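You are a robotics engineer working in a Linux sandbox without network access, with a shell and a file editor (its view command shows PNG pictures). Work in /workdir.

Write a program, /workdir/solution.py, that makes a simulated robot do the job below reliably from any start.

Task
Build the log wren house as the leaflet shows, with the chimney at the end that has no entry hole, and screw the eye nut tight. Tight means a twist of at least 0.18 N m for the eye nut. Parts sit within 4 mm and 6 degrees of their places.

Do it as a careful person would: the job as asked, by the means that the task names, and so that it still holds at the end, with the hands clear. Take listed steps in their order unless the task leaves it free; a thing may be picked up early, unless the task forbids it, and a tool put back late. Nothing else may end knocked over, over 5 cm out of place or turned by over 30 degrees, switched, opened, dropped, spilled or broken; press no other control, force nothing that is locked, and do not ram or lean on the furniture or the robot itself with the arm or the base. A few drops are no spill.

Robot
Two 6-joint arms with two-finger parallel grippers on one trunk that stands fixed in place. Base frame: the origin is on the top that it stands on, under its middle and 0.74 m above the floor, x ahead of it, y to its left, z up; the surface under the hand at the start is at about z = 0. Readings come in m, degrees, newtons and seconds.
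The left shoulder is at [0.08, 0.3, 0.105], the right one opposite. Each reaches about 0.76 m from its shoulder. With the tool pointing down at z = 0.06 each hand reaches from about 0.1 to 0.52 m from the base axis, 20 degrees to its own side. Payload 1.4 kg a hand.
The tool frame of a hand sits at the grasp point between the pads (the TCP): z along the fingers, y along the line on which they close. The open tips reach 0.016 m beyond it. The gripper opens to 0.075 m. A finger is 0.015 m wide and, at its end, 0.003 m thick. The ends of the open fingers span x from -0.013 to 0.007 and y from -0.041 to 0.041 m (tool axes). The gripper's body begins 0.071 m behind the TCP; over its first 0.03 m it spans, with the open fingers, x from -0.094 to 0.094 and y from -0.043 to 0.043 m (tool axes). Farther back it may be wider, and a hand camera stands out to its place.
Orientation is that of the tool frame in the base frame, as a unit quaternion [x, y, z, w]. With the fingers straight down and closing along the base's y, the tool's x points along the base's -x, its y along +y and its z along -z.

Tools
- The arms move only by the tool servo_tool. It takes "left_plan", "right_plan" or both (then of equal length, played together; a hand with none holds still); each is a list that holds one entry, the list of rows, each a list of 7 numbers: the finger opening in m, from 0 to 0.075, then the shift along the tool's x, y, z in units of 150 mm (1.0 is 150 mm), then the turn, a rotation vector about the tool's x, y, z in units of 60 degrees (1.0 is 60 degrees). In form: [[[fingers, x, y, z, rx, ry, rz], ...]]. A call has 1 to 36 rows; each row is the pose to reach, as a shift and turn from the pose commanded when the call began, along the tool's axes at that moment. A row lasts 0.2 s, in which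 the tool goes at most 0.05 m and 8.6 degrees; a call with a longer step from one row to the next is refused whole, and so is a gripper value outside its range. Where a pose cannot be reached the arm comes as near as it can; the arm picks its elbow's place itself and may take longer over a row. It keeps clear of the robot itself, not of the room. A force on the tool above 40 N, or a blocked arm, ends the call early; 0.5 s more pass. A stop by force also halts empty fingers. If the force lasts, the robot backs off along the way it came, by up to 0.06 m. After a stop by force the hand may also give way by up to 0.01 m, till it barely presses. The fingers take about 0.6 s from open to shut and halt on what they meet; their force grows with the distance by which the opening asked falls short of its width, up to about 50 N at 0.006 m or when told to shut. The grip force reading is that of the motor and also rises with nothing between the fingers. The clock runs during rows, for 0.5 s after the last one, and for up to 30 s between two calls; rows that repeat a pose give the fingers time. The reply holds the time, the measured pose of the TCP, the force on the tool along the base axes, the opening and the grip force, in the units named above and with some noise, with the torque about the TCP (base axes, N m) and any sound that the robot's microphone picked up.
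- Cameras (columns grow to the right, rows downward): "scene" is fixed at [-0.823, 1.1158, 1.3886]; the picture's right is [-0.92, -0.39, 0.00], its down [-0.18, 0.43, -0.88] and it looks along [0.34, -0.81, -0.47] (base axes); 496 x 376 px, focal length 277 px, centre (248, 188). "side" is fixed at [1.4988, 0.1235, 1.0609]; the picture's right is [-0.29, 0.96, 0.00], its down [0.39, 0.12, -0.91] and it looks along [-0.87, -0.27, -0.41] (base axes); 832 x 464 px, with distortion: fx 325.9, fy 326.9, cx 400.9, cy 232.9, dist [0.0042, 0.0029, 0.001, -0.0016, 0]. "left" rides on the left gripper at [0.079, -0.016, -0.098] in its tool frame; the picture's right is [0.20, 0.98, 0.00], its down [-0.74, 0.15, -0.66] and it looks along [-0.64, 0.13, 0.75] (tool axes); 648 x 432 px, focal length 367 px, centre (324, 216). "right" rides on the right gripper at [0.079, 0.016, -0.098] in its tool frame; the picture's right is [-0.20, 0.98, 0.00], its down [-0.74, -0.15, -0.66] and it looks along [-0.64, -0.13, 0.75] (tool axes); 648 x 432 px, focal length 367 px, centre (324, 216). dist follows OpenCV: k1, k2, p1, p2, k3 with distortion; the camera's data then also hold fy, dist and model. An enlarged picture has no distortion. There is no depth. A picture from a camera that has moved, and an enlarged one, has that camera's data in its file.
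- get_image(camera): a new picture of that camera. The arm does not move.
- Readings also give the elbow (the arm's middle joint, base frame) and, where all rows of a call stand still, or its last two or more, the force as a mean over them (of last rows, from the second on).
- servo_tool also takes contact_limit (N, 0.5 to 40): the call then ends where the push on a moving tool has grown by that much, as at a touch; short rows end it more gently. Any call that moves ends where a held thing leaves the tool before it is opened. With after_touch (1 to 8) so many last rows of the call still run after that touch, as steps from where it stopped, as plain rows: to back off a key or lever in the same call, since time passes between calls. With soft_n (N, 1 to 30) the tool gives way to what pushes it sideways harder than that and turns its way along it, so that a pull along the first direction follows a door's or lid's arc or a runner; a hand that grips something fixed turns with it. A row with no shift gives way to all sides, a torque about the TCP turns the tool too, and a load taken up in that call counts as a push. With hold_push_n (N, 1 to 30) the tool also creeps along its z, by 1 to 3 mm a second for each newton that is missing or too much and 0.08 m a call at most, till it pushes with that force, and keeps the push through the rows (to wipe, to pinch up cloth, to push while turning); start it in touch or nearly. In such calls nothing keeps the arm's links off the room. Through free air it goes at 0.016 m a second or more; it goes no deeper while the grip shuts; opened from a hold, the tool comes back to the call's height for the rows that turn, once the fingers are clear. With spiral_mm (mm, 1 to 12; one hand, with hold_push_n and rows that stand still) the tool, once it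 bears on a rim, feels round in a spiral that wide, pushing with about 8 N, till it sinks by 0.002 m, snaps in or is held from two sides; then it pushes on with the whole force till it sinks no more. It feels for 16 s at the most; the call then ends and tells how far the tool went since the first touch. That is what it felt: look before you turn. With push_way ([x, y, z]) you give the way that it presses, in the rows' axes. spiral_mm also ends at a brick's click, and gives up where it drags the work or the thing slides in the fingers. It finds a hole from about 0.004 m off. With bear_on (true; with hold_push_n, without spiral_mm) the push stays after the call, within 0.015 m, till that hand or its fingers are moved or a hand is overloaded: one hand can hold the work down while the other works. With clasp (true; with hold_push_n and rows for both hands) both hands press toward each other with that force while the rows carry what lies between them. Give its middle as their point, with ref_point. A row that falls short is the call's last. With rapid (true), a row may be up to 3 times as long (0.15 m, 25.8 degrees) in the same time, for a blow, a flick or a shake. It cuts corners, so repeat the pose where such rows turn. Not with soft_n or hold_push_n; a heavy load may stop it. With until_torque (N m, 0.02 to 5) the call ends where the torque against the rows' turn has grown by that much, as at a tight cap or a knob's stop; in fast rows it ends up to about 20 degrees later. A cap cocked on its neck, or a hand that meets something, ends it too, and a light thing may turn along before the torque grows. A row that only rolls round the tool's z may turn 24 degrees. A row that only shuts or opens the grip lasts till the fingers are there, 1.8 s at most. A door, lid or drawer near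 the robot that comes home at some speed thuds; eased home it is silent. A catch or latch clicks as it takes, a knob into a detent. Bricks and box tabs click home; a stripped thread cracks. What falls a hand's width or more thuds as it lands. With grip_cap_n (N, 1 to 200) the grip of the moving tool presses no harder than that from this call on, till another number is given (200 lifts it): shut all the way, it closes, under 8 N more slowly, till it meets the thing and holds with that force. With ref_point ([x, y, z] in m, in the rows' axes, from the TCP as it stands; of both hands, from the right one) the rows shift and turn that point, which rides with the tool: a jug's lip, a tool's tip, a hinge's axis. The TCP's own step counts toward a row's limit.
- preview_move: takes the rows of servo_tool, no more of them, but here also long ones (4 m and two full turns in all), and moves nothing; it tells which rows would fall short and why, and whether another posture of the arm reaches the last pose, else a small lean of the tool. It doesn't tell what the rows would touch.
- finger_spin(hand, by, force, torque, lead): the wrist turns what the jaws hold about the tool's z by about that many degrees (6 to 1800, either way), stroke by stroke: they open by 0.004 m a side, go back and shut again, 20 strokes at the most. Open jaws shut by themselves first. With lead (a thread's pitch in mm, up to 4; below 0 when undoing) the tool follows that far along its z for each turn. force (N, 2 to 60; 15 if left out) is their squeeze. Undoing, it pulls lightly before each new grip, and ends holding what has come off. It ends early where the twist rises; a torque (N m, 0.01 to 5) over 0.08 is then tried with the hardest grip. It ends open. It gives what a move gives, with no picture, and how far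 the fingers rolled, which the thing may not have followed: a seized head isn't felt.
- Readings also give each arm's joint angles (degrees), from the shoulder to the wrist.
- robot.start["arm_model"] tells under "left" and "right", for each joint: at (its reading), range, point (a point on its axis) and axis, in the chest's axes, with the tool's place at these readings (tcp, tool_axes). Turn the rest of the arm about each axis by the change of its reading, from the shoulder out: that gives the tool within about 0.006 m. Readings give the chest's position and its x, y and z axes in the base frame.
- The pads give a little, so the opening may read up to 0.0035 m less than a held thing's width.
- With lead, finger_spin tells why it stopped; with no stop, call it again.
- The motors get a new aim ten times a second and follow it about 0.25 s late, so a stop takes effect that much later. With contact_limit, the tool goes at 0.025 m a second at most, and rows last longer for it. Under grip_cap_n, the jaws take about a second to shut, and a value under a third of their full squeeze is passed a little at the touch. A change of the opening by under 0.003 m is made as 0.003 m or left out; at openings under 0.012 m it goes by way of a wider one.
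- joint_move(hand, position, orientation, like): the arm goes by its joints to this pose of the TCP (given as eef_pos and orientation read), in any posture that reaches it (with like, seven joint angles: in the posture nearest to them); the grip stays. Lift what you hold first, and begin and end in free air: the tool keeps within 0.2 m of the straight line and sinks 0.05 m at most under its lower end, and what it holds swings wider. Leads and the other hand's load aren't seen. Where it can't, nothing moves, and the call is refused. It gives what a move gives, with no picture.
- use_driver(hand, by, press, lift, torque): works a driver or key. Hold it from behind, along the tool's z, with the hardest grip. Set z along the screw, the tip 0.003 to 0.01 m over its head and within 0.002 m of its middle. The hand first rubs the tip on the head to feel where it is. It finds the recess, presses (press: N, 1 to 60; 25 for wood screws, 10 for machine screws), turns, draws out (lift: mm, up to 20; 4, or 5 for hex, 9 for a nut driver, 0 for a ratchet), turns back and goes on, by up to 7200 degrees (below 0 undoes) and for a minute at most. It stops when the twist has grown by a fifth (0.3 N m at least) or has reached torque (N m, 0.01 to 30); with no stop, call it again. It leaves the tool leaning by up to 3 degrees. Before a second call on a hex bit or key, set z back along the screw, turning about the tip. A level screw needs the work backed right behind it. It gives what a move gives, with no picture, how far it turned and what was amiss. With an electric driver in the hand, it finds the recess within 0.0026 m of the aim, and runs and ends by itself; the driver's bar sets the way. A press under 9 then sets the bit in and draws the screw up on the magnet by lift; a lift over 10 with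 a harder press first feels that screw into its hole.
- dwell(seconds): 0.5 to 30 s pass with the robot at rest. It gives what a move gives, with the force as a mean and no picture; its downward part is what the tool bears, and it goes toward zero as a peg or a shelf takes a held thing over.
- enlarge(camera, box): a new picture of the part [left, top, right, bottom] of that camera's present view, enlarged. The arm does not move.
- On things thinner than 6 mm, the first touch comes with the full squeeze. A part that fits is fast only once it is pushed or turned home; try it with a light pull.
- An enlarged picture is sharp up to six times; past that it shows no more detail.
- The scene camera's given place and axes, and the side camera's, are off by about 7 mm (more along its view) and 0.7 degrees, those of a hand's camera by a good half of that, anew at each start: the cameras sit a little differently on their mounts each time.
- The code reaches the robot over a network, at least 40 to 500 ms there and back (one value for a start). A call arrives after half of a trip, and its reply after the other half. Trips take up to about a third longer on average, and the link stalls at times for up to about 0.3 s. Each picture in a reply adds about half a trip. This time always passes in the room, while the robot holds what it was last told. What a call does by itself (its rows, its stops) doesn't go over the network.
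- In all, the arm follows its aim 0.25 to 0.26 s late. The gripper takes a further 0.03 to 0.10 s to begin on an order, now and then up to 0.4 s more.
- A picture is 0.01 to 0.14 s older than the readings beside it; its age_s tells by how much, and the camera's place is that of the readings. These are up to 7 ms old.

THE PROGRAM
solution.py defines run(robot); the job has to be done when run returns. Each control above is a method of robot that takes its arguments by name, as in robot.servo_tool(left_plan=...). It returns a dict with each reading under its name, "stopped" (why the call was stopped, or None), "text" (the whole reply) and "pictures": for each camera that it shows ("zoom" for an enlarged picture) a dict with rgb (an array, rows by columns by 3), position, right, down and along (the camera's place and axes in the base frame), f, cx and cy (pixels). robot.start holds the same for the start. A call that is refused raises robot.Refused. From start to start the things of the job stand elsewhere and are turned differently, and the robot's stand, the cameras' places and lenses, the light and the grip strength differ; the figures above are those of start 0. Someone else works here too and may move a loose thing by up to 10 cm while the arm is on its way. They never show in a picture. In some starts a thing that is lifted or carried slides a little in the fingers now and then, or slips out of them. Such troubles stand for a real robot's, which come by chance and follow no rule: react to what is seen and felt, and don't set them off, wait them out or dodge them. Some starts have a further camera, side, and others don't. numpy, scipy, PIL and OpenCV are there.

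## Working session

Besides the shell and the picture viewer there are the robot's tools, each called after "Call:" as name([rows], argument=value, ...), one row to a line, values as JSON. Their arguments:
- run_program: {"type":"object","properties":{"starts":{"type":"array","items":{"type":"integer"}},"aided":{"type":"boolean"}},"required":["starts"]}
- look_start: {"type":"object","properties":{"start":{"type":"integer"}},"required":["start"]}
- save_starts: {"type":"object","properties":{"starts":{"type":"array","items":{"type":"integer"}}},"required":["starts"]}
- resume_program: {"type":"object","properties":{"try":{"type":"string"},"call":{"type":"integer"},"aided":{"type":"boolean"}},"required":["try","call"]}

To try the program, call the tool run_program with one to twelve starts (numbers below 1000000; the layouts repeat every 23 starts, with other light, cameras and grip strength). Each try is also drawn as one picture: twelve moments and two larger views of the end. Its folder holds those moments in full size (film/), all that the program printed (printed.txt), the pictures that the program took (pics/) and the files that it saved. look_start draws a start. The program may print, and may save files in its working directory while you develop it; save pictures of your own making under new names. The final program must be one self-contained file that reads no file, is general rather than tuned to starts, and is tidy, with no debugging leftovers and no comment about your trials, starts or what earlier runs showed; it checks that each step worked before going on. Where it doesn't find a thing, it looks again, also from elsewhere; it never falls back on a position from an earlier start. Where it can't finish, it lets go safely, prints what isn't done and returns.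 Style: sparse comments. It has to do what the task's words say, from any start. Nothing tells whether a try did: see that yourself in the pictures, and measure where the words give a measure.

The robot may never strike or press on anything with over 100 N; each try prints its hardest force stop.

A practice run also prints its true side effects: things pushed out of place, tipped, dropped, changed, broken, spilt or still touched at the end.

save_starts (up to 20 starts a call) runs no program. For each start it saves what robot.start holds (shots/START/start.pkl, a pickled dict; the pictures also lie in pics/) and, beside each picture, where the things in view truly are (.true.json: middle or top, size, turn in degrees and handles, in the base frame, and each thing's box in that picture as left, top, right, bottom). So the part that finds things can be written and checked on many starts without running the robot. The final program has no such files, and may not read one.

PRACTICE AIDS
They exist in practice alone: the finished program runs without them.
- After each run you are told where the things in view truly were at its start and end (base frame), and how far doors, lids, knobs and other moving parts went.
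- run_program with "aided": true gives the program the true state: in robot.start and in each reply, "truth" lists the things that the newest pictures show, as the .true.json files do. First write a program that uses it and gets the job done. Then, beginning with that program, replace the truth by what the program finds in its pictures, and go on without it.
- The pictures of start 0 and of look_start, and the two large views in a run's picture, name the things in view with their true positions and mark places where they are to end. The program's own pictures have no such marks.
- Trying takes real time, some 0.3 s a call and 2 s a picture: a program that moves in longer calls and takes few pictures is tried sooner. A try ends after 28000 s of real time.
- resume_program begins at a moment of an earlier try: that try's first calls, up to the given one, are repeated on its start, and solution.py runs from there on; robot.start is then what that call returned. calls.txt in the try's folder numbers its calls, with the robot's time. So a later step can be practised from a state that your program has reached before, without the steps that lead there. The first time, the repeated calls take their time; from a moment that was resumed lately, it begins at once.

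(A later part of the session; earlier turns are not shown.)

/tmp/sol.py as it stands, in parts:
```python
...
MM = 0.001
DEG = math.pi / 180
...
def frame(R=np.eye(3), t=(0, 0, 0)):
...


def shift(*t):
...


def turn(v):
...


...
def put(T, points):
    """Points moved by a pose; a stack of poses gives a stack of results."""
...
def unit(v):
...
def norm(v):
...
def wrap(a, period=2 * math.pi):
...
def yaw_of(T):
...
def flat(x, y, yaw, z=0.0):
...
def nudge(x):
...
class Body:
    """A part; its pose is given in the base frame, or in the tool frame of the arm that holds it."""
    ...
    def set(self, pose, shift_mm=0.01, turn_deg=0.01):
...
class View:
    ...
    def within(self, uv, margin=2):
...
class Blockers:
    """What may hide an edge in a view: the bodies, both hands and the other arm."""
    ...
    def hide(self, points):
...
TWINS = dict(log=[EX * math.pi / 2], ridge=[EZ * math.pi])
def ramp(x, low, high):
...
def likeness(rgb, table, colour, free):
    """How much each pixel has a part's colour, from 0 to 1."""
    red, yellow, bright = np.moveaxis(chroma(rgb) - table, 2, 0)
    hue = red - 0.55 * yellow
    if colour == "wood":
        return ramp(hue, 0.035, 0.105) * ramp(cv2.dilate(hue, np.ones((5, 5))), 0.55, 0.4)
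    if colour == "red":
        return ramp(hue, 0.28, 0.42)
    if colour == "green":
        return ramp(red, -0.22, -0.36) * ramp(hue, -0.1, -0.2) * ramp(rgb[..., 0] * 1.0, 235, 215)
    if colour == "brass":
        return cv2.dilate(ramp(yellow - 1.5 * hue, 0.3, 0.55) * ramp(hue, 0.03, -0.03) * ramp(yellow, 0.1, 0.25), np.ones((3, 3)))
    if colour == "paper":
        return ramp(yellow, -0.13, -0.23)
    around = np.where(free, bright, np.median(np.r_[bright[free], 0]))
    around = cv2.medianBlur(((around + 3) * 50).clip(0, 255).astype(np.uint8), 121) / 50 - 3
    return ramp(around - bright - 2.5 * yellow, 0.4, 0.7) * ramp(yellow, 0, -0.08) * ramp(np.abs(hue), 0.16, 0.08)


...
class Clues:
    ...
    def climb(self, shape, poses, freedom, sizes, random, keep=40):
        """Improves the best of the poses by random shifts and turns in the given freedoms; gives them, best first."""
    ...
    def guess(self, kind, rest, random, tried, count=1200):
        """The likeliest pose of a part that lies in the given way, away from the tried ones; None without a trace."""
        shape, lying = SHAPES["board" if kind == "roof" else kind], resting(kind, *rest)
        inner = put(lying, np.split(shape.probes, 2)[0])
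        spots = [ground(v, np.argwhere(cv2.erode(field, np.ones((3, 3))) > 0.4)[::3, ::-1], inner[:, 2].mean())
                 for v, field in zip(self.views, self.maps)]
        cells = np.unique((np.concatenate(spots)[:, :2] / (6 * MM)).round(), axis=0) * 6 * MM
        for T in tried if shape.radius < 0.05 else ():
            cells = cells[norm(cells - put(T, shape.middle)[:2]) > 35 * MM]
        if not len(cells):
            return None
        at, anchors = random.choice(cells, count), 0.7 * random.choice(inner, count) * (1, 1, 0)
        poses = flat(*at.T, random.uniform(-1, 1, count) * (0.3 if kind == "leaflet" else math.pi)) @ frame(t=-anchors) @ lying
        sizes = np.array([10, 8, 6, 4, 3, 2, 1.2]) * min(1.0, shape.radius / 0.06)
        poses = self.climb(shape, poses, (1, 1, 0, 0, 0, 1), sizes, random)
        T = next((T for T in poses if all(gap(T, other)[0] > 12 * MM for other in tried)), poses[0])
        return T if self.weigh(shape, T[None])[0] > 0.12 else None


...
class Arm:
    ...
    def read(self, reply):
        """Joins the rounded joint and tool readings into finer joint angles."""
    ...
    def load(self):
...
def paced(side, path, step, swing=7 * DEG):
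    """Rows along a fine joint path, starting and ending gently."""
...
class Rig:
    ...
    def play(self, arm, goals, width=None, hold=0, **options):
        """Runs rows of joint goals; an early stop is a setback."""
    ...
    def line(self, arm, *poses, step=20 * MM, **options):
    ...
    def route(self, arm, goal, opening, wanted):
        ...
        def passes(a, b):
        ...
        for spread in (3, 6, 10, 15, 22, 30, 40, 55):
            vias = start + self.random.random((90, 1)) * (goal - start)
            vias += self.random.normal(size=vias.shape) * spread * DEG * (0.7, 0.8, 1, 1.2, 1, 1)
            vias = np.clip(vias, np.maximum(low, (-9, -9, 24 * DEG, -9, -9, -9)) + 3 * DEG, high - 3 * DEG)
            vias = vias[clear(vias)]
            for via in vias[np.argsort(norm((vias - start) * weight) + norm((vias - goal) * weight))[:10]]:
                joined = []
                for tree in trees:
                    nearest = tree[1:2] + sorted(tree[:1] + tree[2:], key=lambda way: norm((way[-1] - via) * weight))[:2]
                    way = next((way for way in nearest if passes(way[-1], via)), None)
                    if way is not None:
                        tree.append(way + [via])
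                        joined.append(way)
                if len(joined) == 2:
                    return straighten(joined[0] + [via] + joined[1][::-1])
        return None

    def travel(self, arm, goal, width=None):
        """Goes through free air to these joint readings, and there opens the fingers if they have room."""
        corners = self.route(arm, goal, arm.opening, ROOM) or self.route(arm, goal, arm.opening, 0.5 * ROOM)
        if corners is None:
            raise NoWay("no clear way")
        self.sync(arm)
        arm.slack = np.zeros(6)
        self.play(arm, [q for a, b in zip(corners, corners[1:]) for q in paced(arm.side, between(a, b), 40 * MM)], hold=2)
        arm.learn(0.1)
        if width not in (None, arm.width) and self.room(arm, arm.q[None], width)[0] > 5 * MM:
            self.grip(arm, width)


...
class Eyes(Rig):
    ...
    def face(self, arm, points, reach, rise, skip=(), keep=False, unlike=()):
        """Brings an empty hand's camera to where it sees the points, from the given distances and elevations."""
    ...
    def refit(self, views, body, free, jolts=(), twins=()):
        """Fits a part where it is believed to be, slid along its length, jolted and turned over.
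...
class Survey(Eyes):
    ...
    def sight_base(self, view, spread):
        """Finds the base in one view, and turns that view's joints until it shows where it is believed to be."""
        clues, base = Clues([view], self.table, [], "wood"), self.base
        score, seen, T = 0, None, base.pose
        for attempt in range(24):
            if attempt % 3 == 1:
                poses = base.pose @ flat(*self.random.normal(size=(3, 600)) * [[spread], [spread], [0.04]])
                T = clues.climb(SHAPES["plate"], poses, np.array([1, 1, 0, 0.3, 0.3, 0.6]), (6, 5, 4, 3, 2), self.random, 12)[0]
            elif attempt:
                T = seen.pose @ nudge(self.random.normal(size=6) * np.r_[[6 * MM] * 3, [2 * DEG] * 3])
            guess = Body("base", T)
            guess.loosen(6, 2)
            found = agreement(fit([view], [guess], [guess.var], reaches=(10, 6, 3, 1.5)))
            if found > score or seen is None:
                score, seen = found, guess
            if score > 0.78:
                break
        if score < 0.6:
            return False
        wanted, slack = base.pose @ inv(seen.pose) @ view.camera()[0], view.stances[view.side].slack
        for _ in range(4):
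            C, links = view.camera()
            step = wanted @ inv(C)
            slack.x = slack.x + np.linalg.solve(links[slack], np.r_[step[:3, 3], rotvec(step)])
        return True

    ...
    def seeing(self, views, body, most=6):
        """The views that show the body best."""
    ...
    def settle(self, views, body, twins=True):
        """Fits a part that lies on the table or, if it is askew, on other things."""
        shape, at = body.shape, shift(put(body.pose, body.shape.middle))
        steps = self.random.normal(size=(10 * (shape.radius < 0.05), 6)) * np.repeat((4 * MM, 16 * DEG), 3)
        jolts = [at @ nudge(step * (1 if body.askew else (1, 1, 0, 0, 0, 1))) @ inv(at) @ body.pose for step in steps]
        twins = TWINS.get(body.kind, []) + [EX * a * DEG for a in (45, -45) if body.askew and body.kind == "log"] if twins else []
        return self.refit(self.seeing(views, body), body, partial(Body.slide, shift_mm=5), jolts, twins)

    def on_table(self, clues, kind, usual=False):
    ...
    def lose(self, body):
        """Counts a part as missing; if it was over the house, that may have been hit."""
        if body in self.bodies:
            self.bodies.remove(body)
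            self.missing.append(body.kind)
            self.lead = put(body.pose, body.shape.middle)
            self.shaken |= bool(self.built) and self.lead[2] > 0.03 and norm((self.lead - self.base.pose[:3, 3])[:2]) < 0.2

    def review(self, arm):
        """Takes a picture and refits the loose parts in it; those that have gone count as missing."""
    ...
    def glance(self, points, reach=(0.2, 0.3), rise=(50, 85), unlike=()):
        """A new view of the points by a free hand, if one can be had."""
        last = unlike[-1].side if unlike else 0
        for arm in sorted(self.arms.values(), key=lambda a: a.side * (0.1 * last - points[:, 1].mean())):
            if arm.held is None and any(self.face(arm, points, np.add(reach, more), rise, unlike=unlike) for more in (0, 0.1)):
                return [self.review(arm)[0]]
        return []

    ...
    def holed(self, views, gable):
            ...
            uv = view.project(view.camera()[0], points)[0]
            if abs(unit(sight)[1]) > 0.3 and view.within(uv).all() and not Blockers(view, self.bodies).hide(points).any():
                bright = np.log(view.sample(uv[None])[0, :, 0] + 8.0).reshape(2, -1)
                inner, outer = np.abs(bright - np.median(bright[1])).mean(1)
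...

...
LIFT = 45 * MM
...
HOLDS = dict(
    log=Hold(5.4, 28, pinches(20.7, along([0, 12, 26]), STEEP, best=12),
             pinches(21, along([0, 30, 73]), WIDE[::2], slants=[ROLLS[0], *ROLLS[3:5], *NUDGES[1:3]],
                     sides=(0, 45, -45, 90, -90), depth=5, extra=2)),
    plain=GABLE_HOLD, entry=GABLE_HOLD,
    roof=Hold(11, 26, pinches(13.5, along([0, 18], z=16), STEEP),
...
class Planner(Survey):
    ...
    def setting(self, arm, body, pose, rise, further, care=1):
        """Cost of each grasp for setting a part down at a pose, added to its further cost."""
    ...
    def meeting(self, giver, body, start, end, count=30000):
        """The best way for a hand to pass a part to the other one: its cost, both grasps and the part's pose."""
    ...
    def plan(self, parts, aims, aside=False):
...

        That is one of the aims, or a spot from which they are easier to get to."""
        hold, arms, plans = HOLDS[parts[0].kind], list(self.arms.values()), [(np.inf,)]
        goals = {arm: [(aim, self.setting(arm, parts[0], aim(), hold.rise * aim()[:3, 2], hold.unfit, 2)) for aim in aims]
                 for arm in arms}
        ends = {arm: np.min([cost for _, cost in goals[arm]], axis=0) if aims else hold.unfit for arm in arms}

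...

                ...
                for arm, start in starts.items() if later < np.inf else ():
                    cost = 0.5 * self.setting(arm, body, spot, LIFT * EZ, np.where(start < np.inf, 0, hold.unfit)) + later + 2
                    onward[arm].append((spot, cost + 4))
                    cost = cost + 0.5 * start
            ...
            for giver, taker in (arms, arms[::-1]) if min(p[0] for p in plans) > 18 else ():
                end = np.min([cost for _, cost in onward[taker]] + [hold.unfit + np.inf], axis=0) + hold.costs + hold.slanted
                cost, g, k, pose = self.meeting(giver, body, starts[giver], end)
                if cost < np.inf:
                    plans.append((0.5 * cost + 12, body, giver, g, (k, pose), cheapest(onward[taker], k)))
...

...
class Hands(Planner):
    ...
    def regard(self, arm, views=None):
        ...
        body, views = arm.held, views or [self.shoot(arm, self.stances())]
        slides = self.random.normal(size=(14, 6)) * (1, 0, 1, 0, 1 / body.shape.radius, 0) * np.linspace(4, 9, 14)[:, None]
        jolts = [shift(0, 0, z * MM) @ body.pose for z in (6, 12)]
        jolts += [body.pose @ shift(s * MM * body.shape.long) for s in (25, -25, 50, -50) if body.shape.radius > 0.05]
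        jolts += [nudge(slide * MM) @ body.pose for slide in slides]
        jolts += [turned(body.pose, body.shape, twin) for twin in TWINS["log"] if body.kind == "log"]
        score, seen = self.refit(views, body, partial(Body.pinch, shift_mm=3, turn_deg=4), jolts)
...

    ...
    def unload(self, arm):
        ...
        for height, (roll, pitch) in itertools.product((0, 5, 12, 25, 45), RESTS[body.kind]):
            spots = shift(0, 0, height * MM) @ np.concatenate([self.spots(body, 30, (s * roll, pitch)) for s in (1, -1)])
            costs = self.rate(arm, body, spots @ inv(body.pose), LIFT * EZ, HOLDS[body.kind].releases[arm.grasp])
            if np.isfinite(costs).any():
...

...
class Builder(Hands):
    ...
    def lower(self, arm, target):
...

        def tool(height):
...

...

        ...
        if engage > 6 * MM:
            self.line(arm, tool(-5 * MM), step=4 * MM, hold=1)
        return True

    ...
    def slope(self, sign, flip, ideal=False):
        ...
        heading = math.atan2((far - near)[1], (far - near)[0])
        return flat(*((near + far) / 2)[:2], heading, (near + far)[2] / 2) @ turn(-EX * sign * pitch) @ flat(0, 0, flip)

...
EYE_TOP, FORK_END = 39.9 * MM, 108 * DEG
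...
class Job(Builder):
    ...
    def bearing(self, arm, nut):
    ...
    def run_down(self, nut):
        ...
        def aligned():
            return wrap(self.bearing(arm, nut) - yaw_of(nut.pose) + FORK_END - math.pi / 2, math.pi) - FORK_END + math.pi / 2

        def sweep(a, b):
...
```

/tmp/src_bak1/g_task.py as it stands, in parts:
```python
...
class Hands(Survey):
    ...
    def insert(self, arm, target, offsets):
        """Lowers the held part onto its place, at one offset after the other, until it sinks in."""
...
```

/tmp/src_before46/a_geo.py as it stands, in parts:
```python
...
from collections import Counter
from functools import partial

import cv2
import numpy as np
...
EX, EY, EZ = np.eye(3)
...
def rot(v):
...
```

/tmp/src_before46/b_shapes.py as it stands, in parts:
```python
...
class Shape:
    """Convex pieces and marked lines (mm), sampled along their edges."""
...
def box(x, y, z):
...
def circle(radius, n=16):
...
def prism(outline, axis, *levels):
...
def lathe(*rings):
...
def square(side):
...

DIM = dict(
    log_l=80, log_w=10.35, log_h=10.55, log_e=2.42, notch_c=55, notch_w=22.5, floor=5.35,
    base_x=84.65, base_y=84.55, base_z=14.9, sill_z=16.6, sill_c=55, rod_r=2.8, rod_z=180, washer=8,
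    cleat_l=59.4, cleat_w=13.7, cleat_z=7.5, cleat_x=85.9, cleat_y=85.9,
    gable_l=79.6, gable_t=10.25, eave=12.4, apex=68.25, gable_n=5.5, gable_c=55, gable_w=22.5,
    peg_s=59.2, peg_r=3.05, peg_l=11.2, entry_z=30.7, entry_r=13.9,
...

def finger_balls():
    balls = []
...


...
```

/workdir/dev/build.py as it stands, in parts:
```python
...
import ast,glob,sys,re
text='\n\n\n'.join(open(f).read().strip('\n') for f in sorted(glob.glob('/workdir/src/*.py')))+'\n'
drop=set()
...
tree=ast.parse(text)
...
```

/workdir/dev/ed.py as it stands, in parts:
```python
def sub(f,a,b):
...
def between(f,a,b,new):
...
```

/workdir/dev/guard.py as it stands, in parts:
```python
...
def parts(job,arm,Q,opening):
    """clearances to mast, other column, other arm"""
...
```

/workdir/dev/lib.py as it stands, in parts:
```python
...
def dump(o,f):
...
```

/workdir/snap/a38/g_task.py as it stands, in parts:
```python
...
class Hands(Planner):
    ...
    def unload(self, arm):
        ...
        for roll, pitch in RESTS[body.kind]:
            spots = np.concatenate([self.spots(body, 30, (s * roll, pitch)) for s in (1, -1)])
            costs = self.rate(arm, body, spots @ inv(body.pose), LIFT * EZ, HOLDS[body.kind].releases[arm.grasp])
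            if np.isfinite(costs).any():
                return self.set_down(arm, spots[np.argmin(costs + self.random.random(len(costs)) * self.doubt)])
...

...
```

```bash
cd /workdir/dev; python - <<'E'
from ed import *
import re,glob
import pickle
# keep the old shapes for a comparison
import lib
pickle.dump({k:(s.points,s.corners,s.probes,s.balls) for k,s in lib.SHAPES.items()},open('/tmp/oldshapes.pkl','wb'))
for f in glob.glob('/workdir/src/*.py'):
    s=open(f).read()
    s=re.sub(r'\b(?:d|DIM)\["(\w+)"\]',r'SIZE.\1' if 'b_shapes' not in f else r'SIZE.\1',s)
    open(f,'w').write(s)
sub('a_geo.py','from functools import partial\n','from functools import partial\nfrom types import SimpleNamespace\n')
between('b_shapes.py','DIM = dict(','def finger_balls','''# The kit's measures in millimetres; lengths and widths ending in _l and _w mostly count from the middle.
SIZE = SimpleNamespace(
    log_l=80, log_w=10.35, log_h=10.55, log_roundness=2.42, notch_x=55, notch=22.5, notch_floor=5.35,
    plate_l=84.65, plate_w=84.55, plate_top=14.9, sill_z=16.6, rod_r=2.8, rod_top=180, washer_r=8,
    cleat_long=59.4, cleat_wide=13.7, cleat_top=7.5, cleat_x=85.9,
    gable_l=79.6, gable_w=10.25, gable_notch=5.5, eave=12.4, apex=68.25, entry_z=30.7, entry_r=13.9,
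    peg_x=59.2, peg_r=3.05, peg_top=11.2,
    roof_l=90, roof_w=52.55, roof_top=5.6, handle_l=39.7, handle_w=6.75, handle_top=21.5, hole_x=55.1, hole_r=3.9,
    ridge_l=92.7, ridge_w=20.6, ridge_top=19.1, groove_top=12.6, groove_w=18.3, bore_r=3.7,
    stub_x=58, stub=9.7, stub_top=31, chimney=24.3, chimney_top=33.3, flue=11.2,
    collar_r=10.5, collar_top=10.9, ring_z=26.45, ring_r=13.45, wire_r=3.1)
PITCH = math.atan2(SIZE.apex - SIZE.eave, SIZE.gable_l)
NOTCH = SIZE.notch_x - SIZE.notch / 2, SIZE.notch_x + SIZE.notch / 2


def log_pieces(bottom=None):
    def outline(z):
        y = SIZE.log_w * np.maximum(1 - np.abs(z / SIZE.log_h) ** SIZE.log_roundness, 0) ** (1 / SIZE.log_roundness)
        return np.r_[np.c_[y, z], np.c_[-y, z]]
    (inner, outer), floor = NOTCH, SIZE.notch_floor
    half = np.r_[0.45 * floor, floor, SIZE.log_h * np.array([0.68, 0.82, 0.92, 0.98, 1.0])]
    z = np.r_[0.0, half, -half] if bottom is None else np.r_[half, bottom]
    full, band = outline(z), outline(z[np.abs(z) <= floor])
    pieces, marks, w = [prism(full, 0, -inner, inner)], [], outline(half[1:2])[0, 0]
    for s in (1, -1):
        pieces += [prism(band, 0, s * inner, s * outer), prism(full, 0, s * outer, s * SIZE.log_l)]
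        for x, up in itertools.product(NOTCH, (1, -1) if bottom is None else (1,)):
            marks.append(([(s * x, -w, up * floor), (s * x, w, up * floor)], EZ * up))
    return pieces, marks


def base_pieces():
    pieces = [box(2 * SIZE.plate_l, 2 * SIZE.plate_w, (0, SIZE.plate_top)),
              lathe((SIZE.rod_r, SIZE.plate_top), (SIZE.rod_r, SIZE.rod_top - 1.5), (SIZE.rod_r - 1, SIZE.rod_top))]
    marks = [(prism(circle(SIZE.washer_r), 2, SIZE.plate_top + 1), EZ)]
    sill, lines = log_pieces(bottom=SIZE.plate_top - SIZE.sill_z)
    for s in (1, -1):
        at = np.array([0, s * SIZE.notch_x, SIZE.sill_z])
        pieces += [p + at for p in sill]
        marks += [(line + at, normal) for line, normal in lines]
    return pieces, marks


def cleat_pieces():
    out, z = SIZE.cleat_x + np.array([0, SIZE.cleat_wide]), (0, SIZE.cleat_top)
    return [p for s in (1, -1) for p in (box(s * out, SIZE.cleat_long, z), box(SIZE.cleat_long, s * out, z))], []


def gable_pieces(entry):
    (inner, outer), end, n, w = NOTCH, SIZE.gable_l, SIZE.gable_notch, SIZE.gable_w
    pieces = [prism([(-end, n), (end, n), (end, SIZE.eave), (0, SIZE.apex), (-end, SIZE.eave)], 1, -w, w),
              box(2 * inner, 2 * w, (0, n))]
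    peg, marks = lathe((SIZE.peg_r, 0), (SIZE.peg_r, SIZE.peg_top - 0.8), (SIZE.peg_r - 0.8, SIZE.peg_top)), []
    for s in (1, -1):
        pieces += [box((s * outer, s * end), 2 * w, (0, n)),
                   (peg + EX * s * SIZE.peg_x) @ rot(EY * s * PITCH).T + EZ * SIZE.apex]
        if entry:
            marks.append((prism(circle(SIZE.entry_r, 24) + (0, SIZE.entry_z), 1, s * w), EY * s))
    return pieces, marks


def roof_pieces():
    w, z = SIZE.handle_w, SIZE.handle_top
    section = [(s * y, h) for s in (1, -1) for y, h in ((w, SIZE.roof_top), (w, z - 2), (w - 2, z))]
    board, handle = box(2 * SIZE.roof_l, 2 * SIZE.roof_w, (0, SIZE.roof_top)), prism(section, 0, -SIZE.handle_l, SIZE.handle_l)
    return [board, handle], [(prism(circle(SIZE.hole_r) + (s * SIZE.hole_x, 0), 2, SIZE.roof_top), EZ) for s in (1, -1)]


def ridge_pieces():
    w, h = SIZE.ridge_w, SIZE.ridge_top
    halves = [prism([(0, SIZE.groove_top), (s * SIZE.groove_w, 0), (s * w, 0), (s * w, h), (0, h)],
                    0, -SIZE.ridge_l, SIZE.ridge_l) for s in (1, -1)]
    stub = box(SIZE.stub, SIZE.stub, (h, SIZE.stub_top)) + EX * SIZE.stub_x
    return halves + [stub], [(prism(circle(SIZE.bore_r), 2, h), EZ)]


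def chimney_pieces():
    w, h = SIZE.chimney, SIZE.chimney_top
    return [box(w, w, (0, h))], [(prism(square(SIZE.flue), 2, z), EZ * s) for z, s in ((0, -1), (h, 1))]


def nut_pieces():
    r, h = SIZE.collar_r, SIZE.collar_top
    out, across = (circle(SIZE.wire_r, 12)[:-1] + (SIZE.ring_r, 0)).T
    hoops = [np.c_[c * out, across, SIZE.ring_z + s * out] for c, s in circle(1)]
    collar = lathe((r - 0.8, 0), (r, 0.8), (r, h - 0.8), (r - 0.8, h))
    return [collar] + [np.r_[a, b] for a, b in zip(hoops, hoops[1:])], [(prism(circle(3.3), 2, 0), -EZ)]


def finger_pieces(side):
    def section(z, back, outer):
        t = (14 - z) / 78
        return box((back, 6.3 + 0.3 * t), (side * (4 * t - 0.4), side * outer), (z, z))
    levels = [section(*level) for level in ((14, -4.3, 2.9), (-12.4, -30.3, 7.5), (-38, -50, 18.1),
                                            (-54.6, -94, 25), (-62, -94, 25))]
    return [np.r_[a, b] for a, b in zip(levels, levels[1:])], []


def stand_pieces():
    mast = [lathe((24, 0), (24, 700)), lathe((58, 0), (58, 22))]
    return mast + [box((20, 108), (s * 205, s * 395), (0, 5)) for s in (1, -1)], []


def leaflet_pieces(back):
    return [prism([(0, 0), (back, 0), (160, 261), (160, 262)], 1, -210, 210)], []


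SHAPES = {kind: Shape(*pieces, step=1.0 if kind in ("nut", "chimney") else 2.0) for kind, pieces in dict(
    log=log_pieces(), plain=gable_pieces(False), entry=gable_pieces(True), roof=roof_pieces(), ridge=ridge_pieces(),
    chimney=chimney_pieces(), nut=nut_pieces(), base=base_pieces(), cleats=cleat_pieces(),
    plate=(base_pieces()[0][:1] + cleat_pieces()[0], []), board=(roof_pieces()[0][:1], []),
    leaflet=leaflet_pieces(1), easel=leaflet_pieces(300), stand=stand_pieces(),
    finger1=finger_pieces(1), finger2=finger_pieces(-1), palm=([box((-95, 10), 128, (-86, -61))], []),
    # Where the house will stand, and where things may stand before the table has been looked at.
    site=([box(186, 194, (-10, 170))], []),
    unseen=([box((0, 750), 940, (0, 60)), box((260, 360), 100, (0, 185)), box((570, 800), 600, (0, 270))], []),
).items()}


''')
sub('b_shapes.py','''    board, handle = box(2 * SIZE.roof_l, 2 * SIZE.roof_w, (0, SIZE.roof_top)), prism(section, 0, -SIZE.handle_l, SIZE.handle_l)
    return [board, handle], [(prism(circle(SIZE.hole_r) + (s * SIZE.hole_x, 0), 2, SIZE.roof_top), EZ) for s in (1, -1)]
''','''    board = box(2 * SIZE.roof_l, 2 * SIZE.roof_w, (0, SIZE.roof_top))
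    holes = [(prism(circle(SIZE.hole_r) + (s * SIZE.hole_x, 0), 2, SIZE.roof_top), EZ) for s in (1, -1)]
    return [board, prism(section, 0, -SIZE.handle_l, SIZE.handle_l)], holes
''')
E
grep -n "SIZE\.\|DIM" ../src/[c-h]*.py
```

```text
../src/f_survey.py:222:        rings, votes = np.concatenate([circle(r)[:-1] for r in (5, 10, 18, 20)]) + (0, SIZE.entry_z), 0
../src/f_survey.py:225:            points = put(gable.pose, prism(rings, 1, np.sign(sight[1]) * (SIZE.gable_t + 0.5)) * MM)
../src/h_house.py:154:        T = self.base.pose @ flat(*spot, SIZE.sill_z * MM + min(course, 6) * COURSE)
../src/h_house.py:164:        pitch = math.atan2(SIZE.apex - SIZE.eave, SIZE.gable_l)
../src/h_house.py:165:        feet = [put(turn(EY * s * pitch), EX * s * SIZE.peg_s * MM) + EZ * SIZE.apex * MM for s in (1, -1)]
../src/h_house.py:172:        near, far = sorted((put(b.pose, EZ * SIZE.apex * MM) for b in self.built[12:14]), key=lambda p: p[0])
../src/h_house.py:174:        return flat(*self.base.pose[:2, 3], heading, (near + far)[2] / 2 + (9.1 - SIZE.ridge_v) * MM)
../src/h_house.py:177:        return self.built[16].pose @ flat(SIZE.stub_x * MM, 0, yaw, SIZE.ridge_h * MM)
../src/h_house.py:297:EYE_GRASPS = Hold(0, 25, pinches(6.2, [(0, 0, SIZE.ring_z)], (-60, -50, -40, 40, 50, 60), depth=3, spare=18))
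../src/h_house.py:305:        return nut.pose[2, 3] - put(self.built[16].pose, EZ * SIZE.ridge_h * MM)[2]
```

```bash
cd /workdir/dev; python - <<'E'
from ed import *
sub('f_survey.py','SIZE.gable_t','SIZE.gable_w')
sub('h_house.py','''        pitch = math.atan2(SIZE.apex - SIZE.eave, SIZE.gable_l)
        feet = [put(turn(EY * s * pitch), EX * s * SIZE.peg_s * MM)''','''        feet = [put(turn(EY * s * PITCH), EX * s * SIZE.peg_x * MM)''')
sub('h_house.py','''        return flat(*((near + far) / 2)[:2], heading, (near + far)[2] / 2) @ turn(-EX * sign * pitch) @ flat(0, 0, flip)''','''        return shift((near + far) / 2) @ flat(0, 0, heading) @ turn(-EX * sign * PITCH) @ flat(0, 0, flip)''')
sub('h_house.py','SIZE.ridge_v','SIZE.groove_top')
sub('h_house.py','yaw, SIZE.ridge_h * MM)','yaw, SIZE.ridge_top * MM)')
sub('h_house.py','EZ * SIZE.ridge_h * MM','EZ * SIZE.ridge_top * MM')
# long lines
sub('d_detect.py','''        return cv2.dilate(ramp(yellow - 1.5 * hue, 0.3, 0.55) * ramp(hue, 0.03, -0.03) * ramp(yellow, 0.1, 0.25), np.ones((3, 3)))
''','''        gleam = ramp(yellow - 1.5 * hue, 0.3, 0.55) * ramp(hue, 0.03, -0.03) * ramp(yellow, 0.1, 0.25)
        return cv2.dilate(gleam, np.ones((3, 3)))
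''')
sub('d_detect.py','''        poses = flat(*at.T, random.uniform(-1, 1, count) * (0.3 if kind == "leaflet" else math.pi)) @ frame(t=-anchors) @ lying
''','''        yaws = random.uniform(-1, 1, count) * (0.3 if kind == "leaflet" else math.pi)
        poses = flat(*at.T, yaws) @ frame(t=-anchors) @ lying
''')
sub('e_motion.py','''                    nearest = tree[1:2] + sorted(tree[:1] + tree[2:], key=lambda way: norm((way[-1] - via) * weight))[:2]
                    way = next((way for way in nearest if passes(way[-1], via)), None)
''','''                    nearest = sorted(tree[:1] + tree[2:], key=lambda way: norm((way[-1] - via) * weight))[:2]
                    way = next((way for way in tree[1:2] + nearest if passes(way[-1], via)), None)
''')
sub('e_motion.py','''        self.play(arm, [q for a, b in zip(corners, corners[1:]) for q in paced(arm.side, between(a, b), 40 * MM)], hold=2)
''','''        legs = [paced(arm.side, between(a, b), 40 * MM) for a, b in itertools.pairwise(corners)]
        self.play(arm, np.concatenate(legs), hold=2)
''')
sub('f_survey.py','''                T = clues.climb(SHAPES["plate"], poses, np.array([1, 1, 0, 0.3, 0.3, 0.6]), (6, 5, 4, 3, 2), self.random, 12)[0]
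''','''                T = clues.climb(SHAPES["plate"], poses, (1, 1, 0, 0.3, 0.3, 0.6), (6, 5, 4, 3, 2), self.random, 12)[0]
''')
sub('f_survey.py','''        twins = TWINS.get(body.kind, []) + [EX * a * DEG for a in (45, -45) if body.askew and body.kind == "log"] if twins else []
        return self.refit(self.seeing(views, body), body, partial(Body.slide, shift_mm=5), jolts, twins)
''','''        turns = TWINS.get(body.kind, []) + [EX * a * DEG for a in (45, -45) if body.askew and body.kind == "log"]
        return self.refit(self.seeing(views, body), body, partial(Body.slide, shift_mm=5), jolts, turns * twins)
''')
sub('f_survey.py','''            self.shaken |= bool(self.built) and self.lead[2] > 0.03 and norm((self.lead - self.base.pose[:3, 3])[:2]) < 0.2
''','''            if self.built and self.lead[2] > 0.03 and norm((self.lead - self.base.pose[:3, 3])[:2]) < 0.2:
                self.shaken = True
''')
sub('f_survey.py','''        for arm in sorted(self.arms.values(), key=lambda a: a.side * (0.1 * last - points[:, 1].mean())):
            if arm.held is None and any(self.face(arm, points, np.add(reach, more), rise, unlike=unlike) for more in (0, 0.1)):
                return [self.review(arm)[0]]
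''','''        arms = sorted(self.arms.values(), key=lambda a: a.side * (0.1 * last - points[:, 1].mean()))
        for arm, more in itertools.product(arms, (0, 0.1)):
            if arm.held is None and self.face(arm, points, np.add(reach, more), rise, unlike=unlike):
                return [self.review(arm)[0]]
''')
sub('f_survey.py','''            if abs(unit(sight)[1]) > 0.3 and view.within(uv).all() and not Blockers(view, self.bodies).hide(points).any():
''','''            if abs(unit(sight)[1]) > 0.3 and (view.within(uv) & ~Blockers(view, self.bodies).hide(points)).all():
''')
sub('g_task.py','''        hold, arms, plans = HOLDS[parts[0].kind], list(self.arms.values()), [(np.inf,)]
        goals = {arm: [(aim, self.setting(arm, parts[0], aim(), hold.rise * aim()[:3, 2], hold.unfit, 2)) for aim in aims]
                 for arm in arms}
''','''        hold, arms, plans = HOLDS[parts[0].kind], list(self.arms.values()), [(np.inf,)]
        goals = {arm: [(aim, self.setting(arm, parts[0], aim(), hold.rise * aim()[:3, 2], hold.unfit, 2))
                       for aim in aims] for arm in arms}
''')
sub('g_task.py','''                    cost = 0.5 * self.setting(arm, body, spot, LIFT * EZ, np.where(start < np.inf, 0, hold.unfit)) + later + 2
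''','''                    usable = np.where(start < np.inf, 0, hold.unfit)
                    cost = 0.5 * self.setting(arm, body, spot, LIFT * EZ, usable) + later + 2
''')
sub('g_task.py','''                end = np.min([cost for _, cost in onward[taker]] + [hold.unfit + np.inf], axis=0) + hold.costs + hold.slanted
                cost, g, k, pose = self.meeting(giver, body, starts[giver], end)
''','''                end = np.min([cost for _, cost in onward[taker]] + [hold.unfit + np.inf], axis=0)
                cost, g, k, pose = self.meeting(giver, body, starts[giver], end + hold.costs + hold.slanted)
''')
sub('g_task.py','''        slides = self.random.normal(size=(14, 6)) * (1, 0, 1, 0, 1 / body.shape.radius, 0) * np.linspace(4, 9, 14)[:, None]
''','''        slides = self.random.normal(size=(14, 6)) * np.outer(np.linspace(4, 9, 14), (1, 0, 1, 0, 1 / body.shape.radius, 0))
''')
sub('g_task.py','''        slides = self.random.normal(size=(14, 6)) * np.outer(np.linspace(4, 9, 14), (1, 0, 1, 0, 1 / body.shape.radius, 0))
''','''        sizes = np.outer(np.linspace(4, 9, 14), (1, 0, 1, 0, 1 / body.shape.radius, 0)) * MM
''')
sub('g_task.py','''        jolts += [nudge(slide * MM) @ body.pose for slide in slides]
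''','''        jolts += [nudge(slide) @ body.pose for slide in self.random.normal(size=sizes.shape) * sizes]
''')
sub('g_task.py','''            spots = shift(0, 0, height * MM) @ np.concatenate([self.spots(body, 30, (s * roll, pitch)) for s in (1, -1)])
''','''            spots = np.concatenate([self.spots(body, 30, (s * roll, pitch)) for s in (1, -1)])
            spots = shift(0, 0, height * MM) @ spots
''')
sub('h_house.py','''            return wrap(self.bearing(arm, nut) - yaw_of(nut.pose) + FORK_END - math.pi / 2, math.pi) - FORK_END + math.pi / 2
''','''            return (self.bearing(arm, nut) - yaw_of(nut.pose) + FORK_END) % math.pi - FORK_END
''')
sub('h_house.py','''            self.line(arm, tool(-5 * MM), step=4 * MM, hold=1)
''','''            self.line(arm, tool((-2.5 if body.kind == "chimney" else -5) * MM), step=4 * MM, hold=1)
''')
E
python - <<'E'
import sys;sys.path.insert(0,'/workdir/dev')
from lib import *
old=pickle.load(open('/tmp/oldshapes.pkl','rb'))
for k,s in SHAPES.items():
    new=(s.points,s.corners,s.probes,s.balls)
    print(k,[a.shape==b.shape and float(np.abs(a-b).max())<1e-9 for a,b in zip(old[k],new)])
print(set(old)-set(SHAPES))
x=np.linspace(-7,7,1001)
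print(np.abs((wrap(x+FORK_END-math.pi/2,math.pi)-FORK_END+math.pi/2)-((x+FORK_END)%math.pi-FORK_END)).max())
E
python build.py /tmp/sol.py; awk 'length>120 {print NR": "$0}' /tmp/sol.py
```

```text
log [True, True, True, True]
plain [True, True, True, True]
entry [True, True, True, True]
roof [True, True, True, True]
ridge [True, True, True, True]
chimney [True, True, True, True]
nut [True, True, True, True]
base [True, True, True, True]
cleats [True, True, True, True]
plate [True, True, True, True]
board [True, True, True, True]
leaflet [True, True, True, True]
easel [True, True, True, True]
stand [True, True, True, True]
finger1 [True, True, True, True]
finger2 [True, True, True, True]
palm [True, True, True, True]
site [True, True, True, True]
unseen [True, True, True, True]
set()
0.0
2458 lines; long: 0 []
```

```bash
cd /workdir/dev; python - <<'E'
from ed import *
sub('b_shapes.py',"# The kit's measures in millimetres; lengths and widths ending in _l and _w mostly count from the middle.","# The kit's measures in millimetres; _l, _w and _h are half lengths, widths and heights.")
E
timeout 500 python t50.py 12 2>&1 | tail -5; cd ..; python dev/mk.py a46
```

```text
12 19 True setbacks 0 calls 593 clock 1098 cpu 86 []
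```

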